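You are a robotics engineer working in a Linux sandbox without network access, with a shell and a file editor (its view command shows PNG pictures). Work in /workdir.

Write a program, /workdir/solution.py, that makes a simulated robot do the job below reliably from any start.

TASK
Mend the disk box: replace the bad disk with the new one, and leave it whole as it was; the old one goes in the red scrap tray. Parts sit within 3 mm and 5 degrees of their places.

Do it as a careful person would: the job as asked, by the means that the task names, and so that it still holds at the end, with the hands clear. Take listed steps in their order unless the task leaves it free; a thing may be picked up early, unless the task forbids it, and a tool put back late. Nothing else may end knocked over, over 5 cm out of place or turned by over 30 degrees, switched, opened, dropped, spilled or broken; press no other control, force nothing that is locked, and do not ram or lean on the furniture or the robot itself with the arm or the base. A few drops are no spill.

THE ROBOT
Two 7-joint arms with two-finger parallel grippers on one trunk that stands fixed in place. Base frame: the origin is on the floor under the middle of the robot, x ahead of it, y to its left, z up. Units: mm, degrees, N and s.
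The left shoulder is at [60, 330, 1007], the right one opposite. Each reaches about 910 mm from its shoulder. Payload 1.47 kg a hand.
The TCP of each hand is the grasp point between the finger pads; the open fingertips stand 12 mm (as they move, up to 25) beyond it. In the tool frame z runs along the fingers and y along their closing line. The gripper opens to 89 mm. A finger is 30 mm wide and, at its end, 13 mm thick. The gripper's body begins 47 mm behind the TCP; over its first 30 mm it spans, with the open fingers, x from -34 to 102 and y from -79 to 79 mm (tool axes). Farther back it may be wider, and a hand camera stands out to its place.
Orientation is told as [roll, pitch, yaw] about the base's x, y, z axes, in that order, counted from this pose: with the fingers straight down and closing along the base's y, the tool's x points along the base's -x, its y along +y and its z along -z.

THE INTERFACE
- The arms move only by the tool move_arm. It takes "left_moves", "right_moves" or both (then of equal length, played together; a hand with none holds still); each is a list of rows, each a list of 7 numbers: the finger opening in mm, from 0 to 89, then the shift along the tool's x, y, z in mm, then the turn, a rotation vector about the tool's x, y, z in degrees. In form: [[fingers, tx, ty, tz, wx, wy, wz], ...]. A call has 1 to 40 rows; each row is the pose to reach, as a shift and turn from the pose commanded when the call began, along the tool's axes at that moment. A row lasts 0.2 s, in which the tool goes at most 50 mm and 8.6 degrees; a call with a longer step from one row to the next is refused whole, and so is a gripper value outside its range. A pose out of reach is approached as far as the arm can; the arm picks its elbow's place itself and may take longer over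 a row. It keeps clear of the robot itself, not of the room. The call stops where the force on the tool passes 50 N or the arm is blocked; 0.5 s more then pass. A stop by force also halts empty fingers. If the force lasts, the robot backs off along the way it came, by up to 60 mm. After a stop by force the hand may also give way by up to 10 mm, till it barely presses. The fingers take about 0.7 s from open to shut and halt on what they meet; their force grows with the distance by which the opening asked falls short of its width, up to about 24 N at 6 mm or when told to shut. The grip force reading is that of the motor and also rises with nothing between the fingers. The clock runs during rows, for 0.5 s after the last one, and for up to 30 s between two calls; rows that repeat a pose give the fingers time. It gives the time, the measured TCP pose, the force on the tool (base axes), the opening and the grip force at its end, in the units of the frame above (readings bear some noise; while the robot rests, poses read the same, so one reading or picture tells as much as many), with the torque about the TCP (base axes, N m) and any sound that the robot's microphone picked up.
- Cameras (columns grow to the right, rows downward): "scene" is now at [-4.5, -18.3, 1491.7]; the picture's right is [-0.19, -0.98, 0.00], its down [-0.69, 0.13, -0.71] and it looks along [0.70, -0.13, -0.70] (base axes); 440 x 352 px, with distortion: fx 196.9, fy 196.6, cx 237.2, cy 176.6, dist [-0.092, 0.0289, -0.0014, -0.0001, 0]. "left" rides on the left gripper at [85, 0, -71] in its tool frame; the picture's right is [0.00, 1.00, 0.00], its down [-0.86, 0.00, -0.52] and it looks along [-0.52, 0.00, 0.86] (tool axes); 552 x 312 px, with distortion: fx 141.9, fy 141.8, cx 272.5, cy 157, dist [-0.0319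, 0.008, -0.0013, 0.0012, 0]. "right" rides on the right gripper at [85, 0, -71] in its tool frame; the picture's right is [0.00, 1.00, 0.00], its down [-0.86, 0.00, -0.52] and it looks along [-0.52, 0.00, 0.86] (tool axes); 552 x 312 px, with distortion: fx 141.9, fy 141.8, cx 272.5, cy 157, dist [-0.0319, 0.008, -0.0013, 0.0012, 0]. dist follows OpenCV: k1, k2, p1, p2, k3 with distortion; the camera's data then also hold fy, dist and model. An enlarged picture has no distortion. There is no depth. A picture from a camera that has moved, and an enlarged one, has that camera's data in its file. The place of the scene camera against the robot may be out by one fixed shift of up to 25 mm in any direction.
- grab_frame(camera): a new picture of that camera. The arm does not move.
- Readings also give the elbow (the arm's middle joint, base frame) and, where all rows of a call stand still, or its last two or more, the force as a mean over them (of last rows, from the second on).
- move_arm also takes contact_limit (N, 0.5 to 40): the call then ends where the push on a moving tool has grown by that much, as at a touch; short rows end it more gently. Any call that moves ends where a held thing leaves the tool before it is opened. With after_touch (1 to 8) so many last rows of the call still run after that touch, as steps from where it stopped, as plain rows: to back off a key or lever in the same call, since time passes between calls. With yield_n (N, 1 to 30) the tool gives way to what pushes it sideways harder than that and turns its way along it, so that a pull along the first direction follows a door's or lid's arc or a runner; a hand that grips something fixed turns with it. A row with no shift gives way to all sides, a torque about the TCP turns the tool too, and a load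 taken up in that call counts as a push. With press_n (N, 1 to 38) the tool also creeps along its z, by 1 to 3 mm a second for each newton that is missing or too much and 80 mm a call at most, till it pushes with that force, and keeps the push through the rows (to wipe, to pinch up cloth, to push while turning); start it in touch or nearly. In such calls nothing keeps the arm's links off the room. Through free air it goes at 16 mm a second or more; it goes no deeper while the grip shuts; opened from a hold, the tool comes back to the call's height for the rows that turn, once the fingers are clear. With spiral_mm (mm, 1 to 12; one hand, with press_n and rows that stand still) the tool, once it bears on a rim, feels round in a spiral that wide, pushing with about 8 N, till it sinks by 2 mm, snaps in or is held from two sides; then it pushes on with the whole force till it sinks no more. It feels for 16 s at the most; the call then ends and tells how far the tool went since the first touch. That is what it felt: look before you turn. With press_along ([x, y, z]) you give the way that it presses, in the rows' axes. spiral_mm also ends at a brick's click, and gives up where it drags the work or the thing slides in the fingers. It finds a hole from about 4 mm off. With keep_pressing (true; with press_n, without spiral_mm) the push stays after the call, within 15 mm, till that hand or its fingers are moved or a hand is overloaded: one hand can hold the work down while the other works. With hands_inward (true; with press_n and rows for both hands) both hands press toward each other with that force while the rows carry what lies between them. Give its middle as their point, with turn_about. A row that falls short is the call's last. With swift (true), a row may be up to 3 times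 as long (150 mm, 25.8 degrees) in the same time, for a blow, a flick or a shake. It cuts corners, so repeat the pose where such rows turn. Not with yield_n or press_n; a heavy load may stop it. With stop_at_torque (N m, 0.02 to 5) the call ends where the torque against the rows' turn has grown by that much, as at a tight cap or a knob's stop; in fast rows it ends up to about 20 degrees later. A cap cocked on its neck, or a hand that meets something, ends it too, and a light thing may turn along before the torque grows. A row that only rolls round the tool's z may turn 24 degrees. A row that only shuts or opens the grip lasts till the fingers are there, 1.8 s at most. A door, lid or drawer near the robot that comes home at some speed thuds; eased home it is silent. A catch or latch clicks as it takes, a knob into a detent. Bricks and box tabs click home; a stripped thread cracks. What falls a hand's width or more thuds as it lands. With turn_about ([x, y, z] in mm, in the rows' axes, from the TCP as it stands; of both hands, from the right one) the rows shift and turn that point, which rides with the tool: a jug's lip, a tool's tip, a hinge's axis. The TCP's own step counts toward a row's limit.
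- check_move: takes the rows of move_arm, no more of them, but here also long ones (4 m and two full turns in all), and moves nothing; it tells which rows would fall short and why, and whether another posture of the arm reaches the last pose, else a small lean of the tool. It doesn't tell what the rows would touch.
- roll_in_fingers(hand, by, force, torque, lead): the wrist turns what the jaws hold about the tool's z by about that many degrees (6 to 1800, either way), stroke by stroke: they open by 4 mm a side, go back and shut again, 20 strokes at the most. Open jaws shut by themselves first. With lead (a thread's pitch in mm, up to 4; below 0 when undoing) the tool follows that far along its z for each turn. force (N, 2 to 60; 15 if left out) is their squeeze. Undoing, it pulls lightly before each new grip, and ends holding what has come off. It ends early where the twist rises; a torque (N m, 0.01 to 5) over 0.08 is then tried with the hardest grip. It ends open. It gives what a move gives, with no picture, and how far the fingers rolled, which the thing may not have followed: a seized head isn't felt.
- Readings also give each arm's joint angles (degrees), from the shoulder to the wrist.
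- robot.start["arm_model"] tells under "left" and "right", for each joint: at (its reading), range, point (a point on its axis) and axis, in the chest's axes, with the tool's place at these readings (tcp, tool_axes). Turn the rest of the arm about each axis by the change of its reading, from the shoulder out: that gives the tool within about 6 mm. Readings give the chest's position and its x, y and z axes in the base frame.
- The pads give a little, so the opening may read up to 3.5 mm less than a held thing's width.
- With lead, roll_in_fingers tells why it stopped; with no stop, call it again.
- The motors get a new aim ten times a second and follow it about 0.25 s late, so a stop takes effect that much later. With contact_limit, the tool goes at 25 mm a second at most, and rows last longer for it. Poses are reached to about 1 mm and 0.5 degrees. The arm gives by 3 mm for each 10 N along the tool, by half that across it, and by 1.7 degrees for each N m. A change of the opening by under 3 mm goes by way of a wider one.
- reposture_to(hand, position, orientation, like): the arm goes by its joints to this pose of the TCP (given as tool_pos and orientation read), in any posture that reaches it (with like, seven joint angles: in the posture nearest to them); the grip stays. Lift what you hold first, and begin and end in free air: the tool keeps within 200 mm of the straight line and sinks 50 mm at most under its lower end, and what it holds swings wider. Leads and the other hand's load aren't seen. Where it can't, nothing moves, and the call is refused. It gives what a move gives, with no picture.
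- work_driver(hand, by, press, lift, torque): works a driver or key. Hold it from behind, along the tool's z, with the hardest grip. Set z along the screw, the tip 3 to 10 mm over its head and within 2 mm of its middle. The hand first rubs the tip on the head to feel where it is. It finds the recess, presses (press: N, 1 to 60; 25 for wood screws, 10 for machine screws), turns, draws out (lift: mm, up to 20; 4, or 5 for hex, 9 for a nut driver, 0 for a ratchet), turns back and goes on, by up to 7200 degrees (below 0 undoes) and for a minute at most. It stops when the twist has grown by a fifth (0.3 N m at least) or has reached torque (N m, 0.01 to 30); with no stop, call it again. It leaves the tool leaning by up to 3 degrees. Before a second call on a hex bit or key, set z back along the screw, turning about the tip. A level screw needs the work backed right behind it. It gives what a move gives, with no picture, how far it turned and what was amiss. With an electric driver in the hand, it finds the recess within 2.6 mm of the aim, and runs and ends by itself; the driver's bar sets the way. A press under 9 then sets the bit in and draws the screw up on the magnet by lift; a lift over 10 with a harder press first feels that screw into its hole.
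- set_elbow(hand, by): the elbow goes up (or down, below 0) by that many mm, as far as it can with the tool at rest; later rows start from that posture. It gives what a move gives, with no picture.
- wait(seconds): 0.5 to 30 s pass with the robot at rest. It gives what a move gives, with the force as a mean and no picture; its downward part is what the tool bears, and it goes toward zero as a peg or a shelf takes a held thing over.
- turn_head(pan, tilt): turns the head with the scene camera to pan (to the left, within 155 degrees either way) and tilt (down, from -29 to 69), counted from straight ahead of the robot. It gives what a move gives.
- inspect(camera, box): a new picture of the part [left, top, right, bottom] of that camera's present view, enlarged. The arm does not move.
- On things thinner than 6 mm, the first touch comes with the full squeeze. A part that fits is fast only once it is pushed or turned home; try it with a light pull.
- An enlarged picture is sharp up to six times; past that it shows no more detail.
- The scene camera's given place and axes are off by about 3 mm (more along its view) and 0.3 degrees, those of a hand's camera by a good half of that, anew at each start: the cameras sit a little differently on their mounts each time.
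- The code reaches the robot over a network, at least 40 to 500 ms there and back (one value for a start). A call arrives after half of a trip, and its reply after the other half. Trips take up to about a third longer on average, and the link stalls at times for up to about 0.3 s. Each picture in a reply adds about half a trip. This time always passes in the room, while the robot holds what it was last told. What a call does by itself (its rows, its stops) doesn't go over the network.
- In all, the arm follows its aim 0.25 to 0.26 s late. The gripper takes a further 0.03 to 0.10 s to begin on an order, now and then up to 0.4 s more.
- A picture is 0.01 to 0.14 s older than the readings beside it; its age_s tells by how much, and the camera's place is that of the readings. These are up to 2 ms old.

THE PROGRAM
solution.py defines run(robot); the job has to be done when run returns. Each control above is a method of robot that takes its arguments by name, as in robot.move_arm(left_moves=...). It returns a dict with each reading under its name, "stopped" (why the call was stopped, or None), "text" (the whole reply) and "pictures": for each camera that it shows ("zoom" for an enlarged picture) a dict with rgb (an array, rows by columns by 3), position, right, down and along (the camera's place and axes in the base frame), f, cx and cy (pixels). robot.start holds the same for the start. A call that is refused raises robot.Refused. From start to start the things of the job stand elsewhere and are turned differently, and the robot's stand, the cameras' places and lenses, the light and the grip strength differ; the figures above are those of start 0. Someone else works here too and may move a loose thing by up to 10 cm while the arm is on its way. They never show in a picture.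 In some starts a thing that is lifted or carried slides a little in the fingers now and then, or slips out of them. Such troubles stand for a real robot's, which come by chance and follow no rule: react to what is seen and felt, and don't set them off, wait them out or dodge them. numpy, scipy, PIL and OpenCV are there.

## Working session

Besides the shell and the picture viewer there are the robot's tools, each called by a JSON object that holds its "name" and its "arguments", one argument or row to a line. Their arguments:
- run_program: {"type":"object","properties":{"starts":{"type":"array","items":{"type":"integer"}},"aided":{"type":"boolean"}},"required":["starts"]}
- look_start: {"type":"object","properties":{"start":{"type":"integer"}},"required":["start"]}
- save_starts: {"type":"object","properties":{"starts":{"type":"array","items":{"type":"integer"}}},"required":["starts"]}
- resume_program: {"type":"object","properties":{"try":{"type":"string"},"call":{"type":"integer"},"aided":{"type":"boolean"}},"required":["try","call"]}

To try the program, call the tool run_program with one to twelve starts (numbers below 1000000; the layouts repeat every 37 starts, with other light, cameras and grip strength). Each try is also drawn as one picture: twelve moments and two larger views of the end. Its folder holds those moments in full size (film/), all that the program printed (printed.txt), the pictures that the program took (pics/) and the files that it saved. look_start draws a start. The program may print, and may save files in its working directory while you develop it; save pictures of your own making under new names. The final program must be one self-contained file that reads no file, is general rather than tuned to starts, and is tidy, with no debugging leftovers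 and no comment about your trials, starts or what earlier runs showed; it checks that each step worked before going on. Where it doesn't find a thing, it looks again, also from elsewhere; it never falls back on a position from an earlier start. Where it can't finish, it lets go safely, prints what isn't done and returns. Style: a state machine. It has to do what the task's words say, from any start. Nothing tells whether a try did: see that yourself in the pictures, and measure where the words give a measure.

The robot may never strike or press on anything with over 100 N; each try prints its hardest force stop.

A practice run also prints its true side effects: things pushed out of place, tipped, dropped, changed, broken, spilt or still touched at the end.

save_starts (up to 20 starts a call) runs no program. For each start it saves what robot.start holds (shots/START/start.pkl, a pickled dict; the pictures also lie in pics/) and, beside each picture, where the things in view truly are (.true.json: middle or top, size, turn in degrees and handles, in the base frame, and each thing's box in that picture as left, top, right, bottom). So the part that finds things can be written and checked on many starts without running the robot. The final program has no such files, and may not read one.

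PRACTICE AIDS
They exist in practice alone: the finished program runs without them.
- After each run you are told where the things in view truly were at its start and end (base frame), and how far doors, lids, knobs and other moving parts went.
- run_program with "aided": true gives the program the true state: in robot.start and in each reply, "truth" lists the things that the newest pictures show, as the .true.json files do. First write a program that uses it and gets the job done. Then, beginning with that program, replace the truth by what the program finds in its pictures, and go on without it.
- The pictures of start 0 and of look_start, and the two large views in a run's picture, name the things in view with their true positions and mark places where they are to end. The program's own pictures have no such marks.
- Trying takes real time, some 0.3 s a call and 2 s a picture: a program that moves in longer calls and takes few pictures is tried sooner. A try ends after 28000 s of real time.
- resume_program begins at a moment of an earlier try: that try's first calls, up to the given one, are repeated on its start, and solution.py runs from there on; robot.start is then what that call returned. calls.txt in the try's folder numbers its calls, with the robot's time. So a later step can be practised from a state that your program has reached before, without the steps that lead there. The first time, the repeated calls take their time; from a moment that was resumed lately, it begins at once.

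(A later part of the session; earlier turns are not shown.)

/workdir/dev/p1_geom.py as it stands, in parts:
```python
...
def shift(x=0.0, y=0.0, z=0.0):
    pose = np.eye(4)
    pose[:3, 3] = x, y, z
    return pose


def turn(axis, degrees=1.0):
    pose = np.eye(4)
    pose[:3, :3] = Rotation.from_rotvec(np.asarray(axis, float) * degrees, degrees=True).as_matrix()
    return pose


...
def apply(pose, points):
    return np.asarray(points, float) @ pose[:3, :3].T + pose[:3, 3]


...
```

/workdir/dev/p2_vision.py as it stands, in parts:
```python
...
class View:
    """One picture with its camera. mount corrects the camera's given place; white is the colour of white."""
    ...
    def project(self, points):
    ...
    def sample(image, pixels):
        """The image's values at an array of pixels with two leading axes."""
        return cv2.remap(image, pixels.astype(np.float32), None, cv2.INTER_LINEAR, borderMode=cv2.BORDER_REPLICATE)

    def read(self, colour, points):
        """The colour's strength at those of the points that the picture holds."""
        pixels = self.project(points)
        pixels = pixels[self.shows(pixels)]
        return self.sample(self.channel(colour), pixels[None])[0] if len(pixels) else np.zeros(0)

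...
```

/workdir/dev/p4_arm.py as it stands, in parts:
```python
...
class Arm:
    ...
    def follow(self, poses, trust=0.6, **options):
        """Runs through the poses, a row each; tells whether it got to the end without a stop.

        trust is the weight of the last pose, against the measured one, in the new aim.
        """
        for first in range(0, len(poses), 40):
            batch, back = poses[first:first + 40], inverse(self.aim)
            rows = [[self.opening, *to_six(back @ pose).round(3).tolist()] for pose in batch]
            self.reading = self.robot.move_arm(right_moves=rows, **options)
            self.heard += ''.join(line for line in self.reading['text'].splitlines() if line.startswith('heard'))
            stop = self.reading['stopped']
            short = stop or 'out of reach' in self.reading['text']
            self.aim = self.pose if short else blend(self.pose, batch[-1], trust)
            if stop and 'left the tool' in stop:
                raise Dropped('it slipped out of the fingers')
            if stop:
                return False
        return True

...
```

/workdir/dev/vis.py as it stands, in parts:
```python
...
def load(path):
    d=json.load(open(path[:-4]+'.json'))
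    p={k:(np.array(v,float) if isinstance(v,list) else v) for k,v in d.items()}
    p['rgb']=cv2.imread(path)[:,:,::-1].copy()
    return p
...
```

{"name": "resume_program", "arguments": {
  "try": "015_start82",
  "call": 128,
  "aided": true
}}

```text
start 82: the program ran to its end; ended at 271 s after 25 calls; force stops 0; side effects: nas new is still touched; picture: runs/016_start82/film.png
truly, at the start (base frame, mm): new disk middle [725.0, -315.0, 818.0], turned -90.0 degrees; disk box lid middle [675.0, -180.0, 897.0], turned -90.0 degrees; scrap tray top [665.0, -22.0, 744.0], turned -90.0 degrees
truly, at the end (base frame, mm): good disk middle [675.0, -156.0, 826.0], turned -90.0 degrees; new disk middle [675.0, -204.0, 834.0], turned -90.0 degrees; orange clamp bar middle [525.0, -179.0, 764.0], turned -90.0 degrees; disk box lid middle [571.0, -330.0, 778.0], turned -90.0 degrees; bad disk middle [664.0, -21.0, 754.0], turned 7.0 degrees; scrap tray top [665.0, -22.0, 744.0], turned -90.0 degrees; disk box middle [675.0, -180.0, 806.0], turned -90.0 degrees; leaflet middle [891.0, -209.0, 873.0], turned -91.0 degrees; red scrap tray middle [665.0, -22.0, 760.0], turned -90.0 degrees; green plug middle [748.0, 88.0, 747.0], turned -90.0 degrees; green lead middle [625.0, 108.0, 743.0]; green plug middle [748.0, 128.0, 747.0], turned -90.0 degrees; yellow plug middle [748.0, 178.0, 747.0], turned -90.0 degrees; yellow lead middle [625.0, 200.0, 743.0]
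{'stopped': None, 'text': 'right hand would fall short: row 2, 3 (row 2: joint 7 at its end (1 is at the shoulder); short by 2.0 mm and 69.0 degrees; no clear posture reaches the last pose from here)', 'right hand would fall short': 'row 2, 3 (row 2: joint 7 at its end (1 is at the shoulder); short by 2.0 mm and 69.0 degrees; no clear posture reaches the last pose from here)', 'truth': [{'name': 'new disk', 'centre': [675.0, -204.0, 834.0], 'size': [20.0, 102.0, 147.0], 'yaw': -90.0, 'tilt': 0, 'foot_top_z': [760.0, 908.0]}, {'name': 'disk box lid', 'centre': [571.0, -330.0, 778.0], 'size': [117.0, 128.0, 76.0], 'yaw': -90.0, 'tilt': 0, 'foot_top_z': [740.0, 815.0]}, {'name': 'scrap tray', 'top': [665.0, -22.0, 744.0], 'size': [124.0, 174.0], 'yaw': -90.0}, {'name': 'disk box', 'centre': [675.0, -180.0, 806.0], 'size': [116.0, 129.0, 132.0], 'yaw': -90.0, 'tilt': 0, 'foot_top_z': [740.0, 872.0]}, {'name': 'leaflet', 'centre': [891.0, -209.0, 873.0], 'size': [420.0, 193.0, 265.0], 'yaw': -91.0, 'tilt': 0, 'foot_top_z': [740.0, 1005.0]}, {'name': 'red scrap tray', 'centre': [665.0, -22.0, 760.0], 'size': [130.0, 180.0, 40.0], 'yaw': -90.0, 'tilt': 0, 'foot_top_z': [740.0, 780.0]}, {'name': 'green plug', 'centre': [748.0, 88.0, 747.0], 'size': [16.0, 15.0, 43.0], 'yaw': -90.0, 'tilt': 90, 'foot_top_z': [740.0, 755.0]}, {'name': 'green lead', 'centre': [625.0, 108.0, 743.0], 'corners': [[538.0, 94.0, 742.0], [725.0, 88.0, 747.0], [725.0, 128.0, 747.0], [538.0, 121.0, 742.0]], 'top_z': 748.0}, {'name': 'green plug', 'centre': [748.0, 128.0, 747.0], 'size': [16.0, 15.0, 43.0], 'yaw': -90.0, 'tilt': 90, 'foot_top_z': [740.0, 755.0]}, {'name': 'yellow plug', 'centre': [748.0, 178.0, 747.0], 'size': [20.0, 15.0, 43.0], 'yaw': -90.0, 'tilt': 90, 'foot_top_z': [740.0, 755.0]}, {'name':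 'yellow lead', 'centre': [625.0, 200.0, 743.0], 'corners': [[542.0, 182.0, 742.0], [725.0, 178.0, 747.0], [725.0, 222.0, 747.0], [542.0, 218.0, 742.0]], 'top_z': 748.0}]}
every row is in reach
```

```bash
cd /workdir; cat runs/016_start82/log.txt | cut -c1-170 | sed 's/move_arm//; s/j\[[^]]*\]//' | grep -v "TRUE \(disk box lid\|leaflet\|red\)"; for s in 75 76 78 79; do grep -B3 "pushed new disk" runs/015_start$s/log.txt | grep -v TRUE | cut -c1-170 | sed 's/move_arm//; s/j\[[^]]*\]//'; done
```

```text
  1 t240  n2  [671.7, -204.2, 900.2] [-0.1, -21.9, 0.0] F[-9.6, -2.6, 22.8] w20.1  
        TRUE new disk [675.0, -204.0, 826.0] yaw -90.0 tilt 0
        TRUE disk box [675.0, -180.0, 806.0] yaw -90.0 tilt 0
  2 t242  n3  [671.7, -204.2, 900.2] [-0.1, -21.9, 0.0] F[-6.8, -0.2, 19.9] w20.1  
  3 t243  n3  [671.7, -204.2, 900.2] [-0.1, -22.0, 0.0] F[-0.1, -0.4, 17.3] w20.1  
  4 t244  n3  [671.7, -204.2, 900.1] [-0.1, -22.0, 0.0] F[0.1, 0.3, 16.5] w20.1  
  5 t246  n3  [671.7, -204.2, 900.1] [-0.1, -22.0, 0.0] F[-1.8, 0.4, 15.6] w20.1  
  6 t247  n3  [671.7, -204.2, 900.1] [-0.1, -22.0, 0.0] F[1.6, 2.0, 13.9] w20.1  
  7 t248  n3  [671.7, -204.2, 900.1] [-0.1, -22.0, 0.0] F[2.1, 1.5, 12.4] w20.1  
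  8 t250  n3  [671.7, -204.2, 900.1] [-0.1, -22.0, 0.0] F[0.0, 0.1, 10.4] w20.1  
  9 t251  n3  [671.7, -204.2, 900.1] [-0.1, -22.0, 0.0] F[0.6, -0.5, 10.4] w20.1  
 10 t252  n3  [671.7, -204.2, 900.1] [-0.1, -22.0, 0.0] F[2.1, 1.4, 7.8] w20.1  
 11 t254  n3  [671.7, -204.2, 900.1] [-0.1, -22.0, 0.0] F[0.1, 0.6, 8.3] w20.1  
 12 t255  n3  [671.7, -204.2, 900.1] [-0.1, -22.0, 0.0] F[0.8, 0.9, 6.1] w20.1  
 13 t256  n3  [671.7, -204.2, 900.1] [-0.1, -21.9, 0.0] F[1.5, 1.2, 4.7] w20.1  
 14 t258  n3  [671.7, -204.2, 900.1] [-0.1, -21.9, 0.0] F[0.9, -0.9, 3.7] w20.1  
 15 t259  n3  [671.8, -204.2, 900.2] [-0.1, -21.8, 0.0] F[2.5, -0.3, 1.7] w20.1  
 16 t260  n3  [671.8, -204.2, 900.2] [-0.1, -21.5, 0.0] F[2.2, 0.3, 0.0] w20.1  
 17 t262  n3  [671.8, -204.2, 900.2] [-0.1, -21.5, 0.0] F[2.5, 1.0, -1.6] w20.1  
 18 t263  n3  [671.9, -204.2, 900.3] [-0.2, -21.2, 0.0] F[-1.0, -2.5, -4.6] w20.1  
 19 t264  n3  [672.0, -204.2, 900.3] [-0.2, -21.1, 0.0] F[-1.2, -0.3, -7.2] w20.1  
 20 t266  n3  [671.6, -204.5, 902.5] [0.0, -21.1, -0.1] F[2.9, 0.6, -4.0] w20.1  heard: pop
        TRUE new disk [675.0, -205.0, 828.0] yaw -90.0 tilt 0
 21 t268  n3  [671.5, -204.7, 902.8] [0.0, -21.1, -0.1] F[4.9, 1.0, -5.1] w20.1  
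 22 t270  n3  [672.3, -204.6, 906.4] [-0.3, -20.5, 0.0] F[-0.3, 0.2, -4.0] w20.1  
        TRUE new disk [675.0, -205.0, 832.0] yaw -90.0 tilt 0
 23 t271  n3  [672.9, -203.6, 908.7] [-0.4, -20.5, 0.0] F[-1.5, -0.6, -3.3] w20.1  
        TRUE new disk [675.0, -204.0, 834.0] yaw -90.0 tilt 0
 24 t0 check_move
 25 t0 check_move
102 t204  n2  [719.6, -254.2, 901.8] [0.1, -20.1, 0.1] F[0.4, -1.0, 6.4] w20.2  
103 t205  n2  [719.6, -254.2, 901.8] [0.1, -20.1, 0.1] F[-3.7, -1.4, 7.4] w20.2  
104 t206  n2  [719.6, -254.2, 901.8] [0.1, -20.1, 0.1] F[-3.5, -0.7, 9.8] w20.2  
    pushed new disk [ 0.6 -0.1 -0.3 -0.1 -0.2 -0. ] heard: snap
103 t204  n2  [667.9, -253.9, 902.8] [-0.3, -20.3, -0.1] F[1.9, -1.7, 6.4] w20.2  
104 t205  n2  [667.9, -253.9, 902.8] [-0.3, -20.3, -0.1] F[0.5, -1.5, 6.7] w20.2  
105 t206  n2  [667.9, -253.9, 902.8] [-0.3, -20.3, -0.1] F[1.4, -1.8, 9.3] w20.2  
    pushed new disk [ 0.1  0.4 -0.5  0.  -0.2 -0. ] heard: snap
104 t226  n2  [670.0, -204.3, 901.8] [0.4, -20.4, 0.0] F[-2.4, -0.5, 5.8] w20.0  
105 t227  n2  [670.1, -204.3, 901.8] [0.4, -20.4, 0.0] F[-3.5, -0.4, 7.4] w20.0  
106 t228  n2  [670.0, -204.3, 901.8] [0.3, -20.5, 0.0] F[-4.9, -1.9, 10.4] w20.0  
    pushed new disk [ 0.2 -0.1  0.2  0.   0.   0. ] heard: snap
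103 t203  n2  [669.6, -254.0, 901.9] [-0.2, -19.9, 0.0] F[-0.2, -1.5, 6.9] w19.9  
104 t204  n2  [669.6, -253.9, 901.9] [-0.2, -19.9, 0.0] F[-1.5, -2.0, 7.8] w19.9  
105 t205  n2  [669.6, -253.9, 901.8] [-0.2, -20.0, 0.0] F[-1.6, -1.7, 9.5] w19.9  
    pushed new disk [ 0.7 -0.2 -0.7  0.  -0.2 -0. ] heard: snap
```

```bash
cd /workdir/dev; cat > t4.py <<'E'
exec(open('/workdir/dev/vis.py').read())
import pickle
# rectified views: bad disk face in tray, bench plane
def rect(view,pose,xs,ys):
    P=np.stack(np.meshgrid(xs,ys,[0.0],indexing='ij'),-1)[:,:,0]
    return np.clip(View.sample(view.rgb,view.project(apply(pose,P))),0,255).astype(np.uint8)
k=pickle.load(open('/workdir/runs/015_start75/kept.pkl','rb'))[0]
v=View(load('/workdir/runs/015_start75/pics/099_zoom.png'),k['mount'])
a=rect(v,shift(715,-71,764)@turn(Z,-3+0),np.arange(-90,90,1/3),np.arange(-70,70,1/3))
ims=[a]
for s in (75,78):
    k=pickle.load(open('/workdir/runs/015_start%d/kept.pkl'%s,'rb'))[0]
    f=sorted(glob.glob('/workdir/runs/015_start%d/pics/*right.png'%s))
    v=View(load(f[2]),k['mount'])
    b=rect(v,k['box'],np.arange(-250,200,5/6),np.arange(-300,280,5/6))
    for x in range(-250,200,50): b[int((x+250)*1.2),::4]=(255,255,0)
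    for y in range(-300,280,50): b[::4,int((y+300)*1.2)]=(255,255,0)
    ims.append(b)
cv2.imwrite('/workdir/pics/m.png',np.hstack(ims)[:,:,::-1])
E
python3 t4.py
```

```text
(no output)
```

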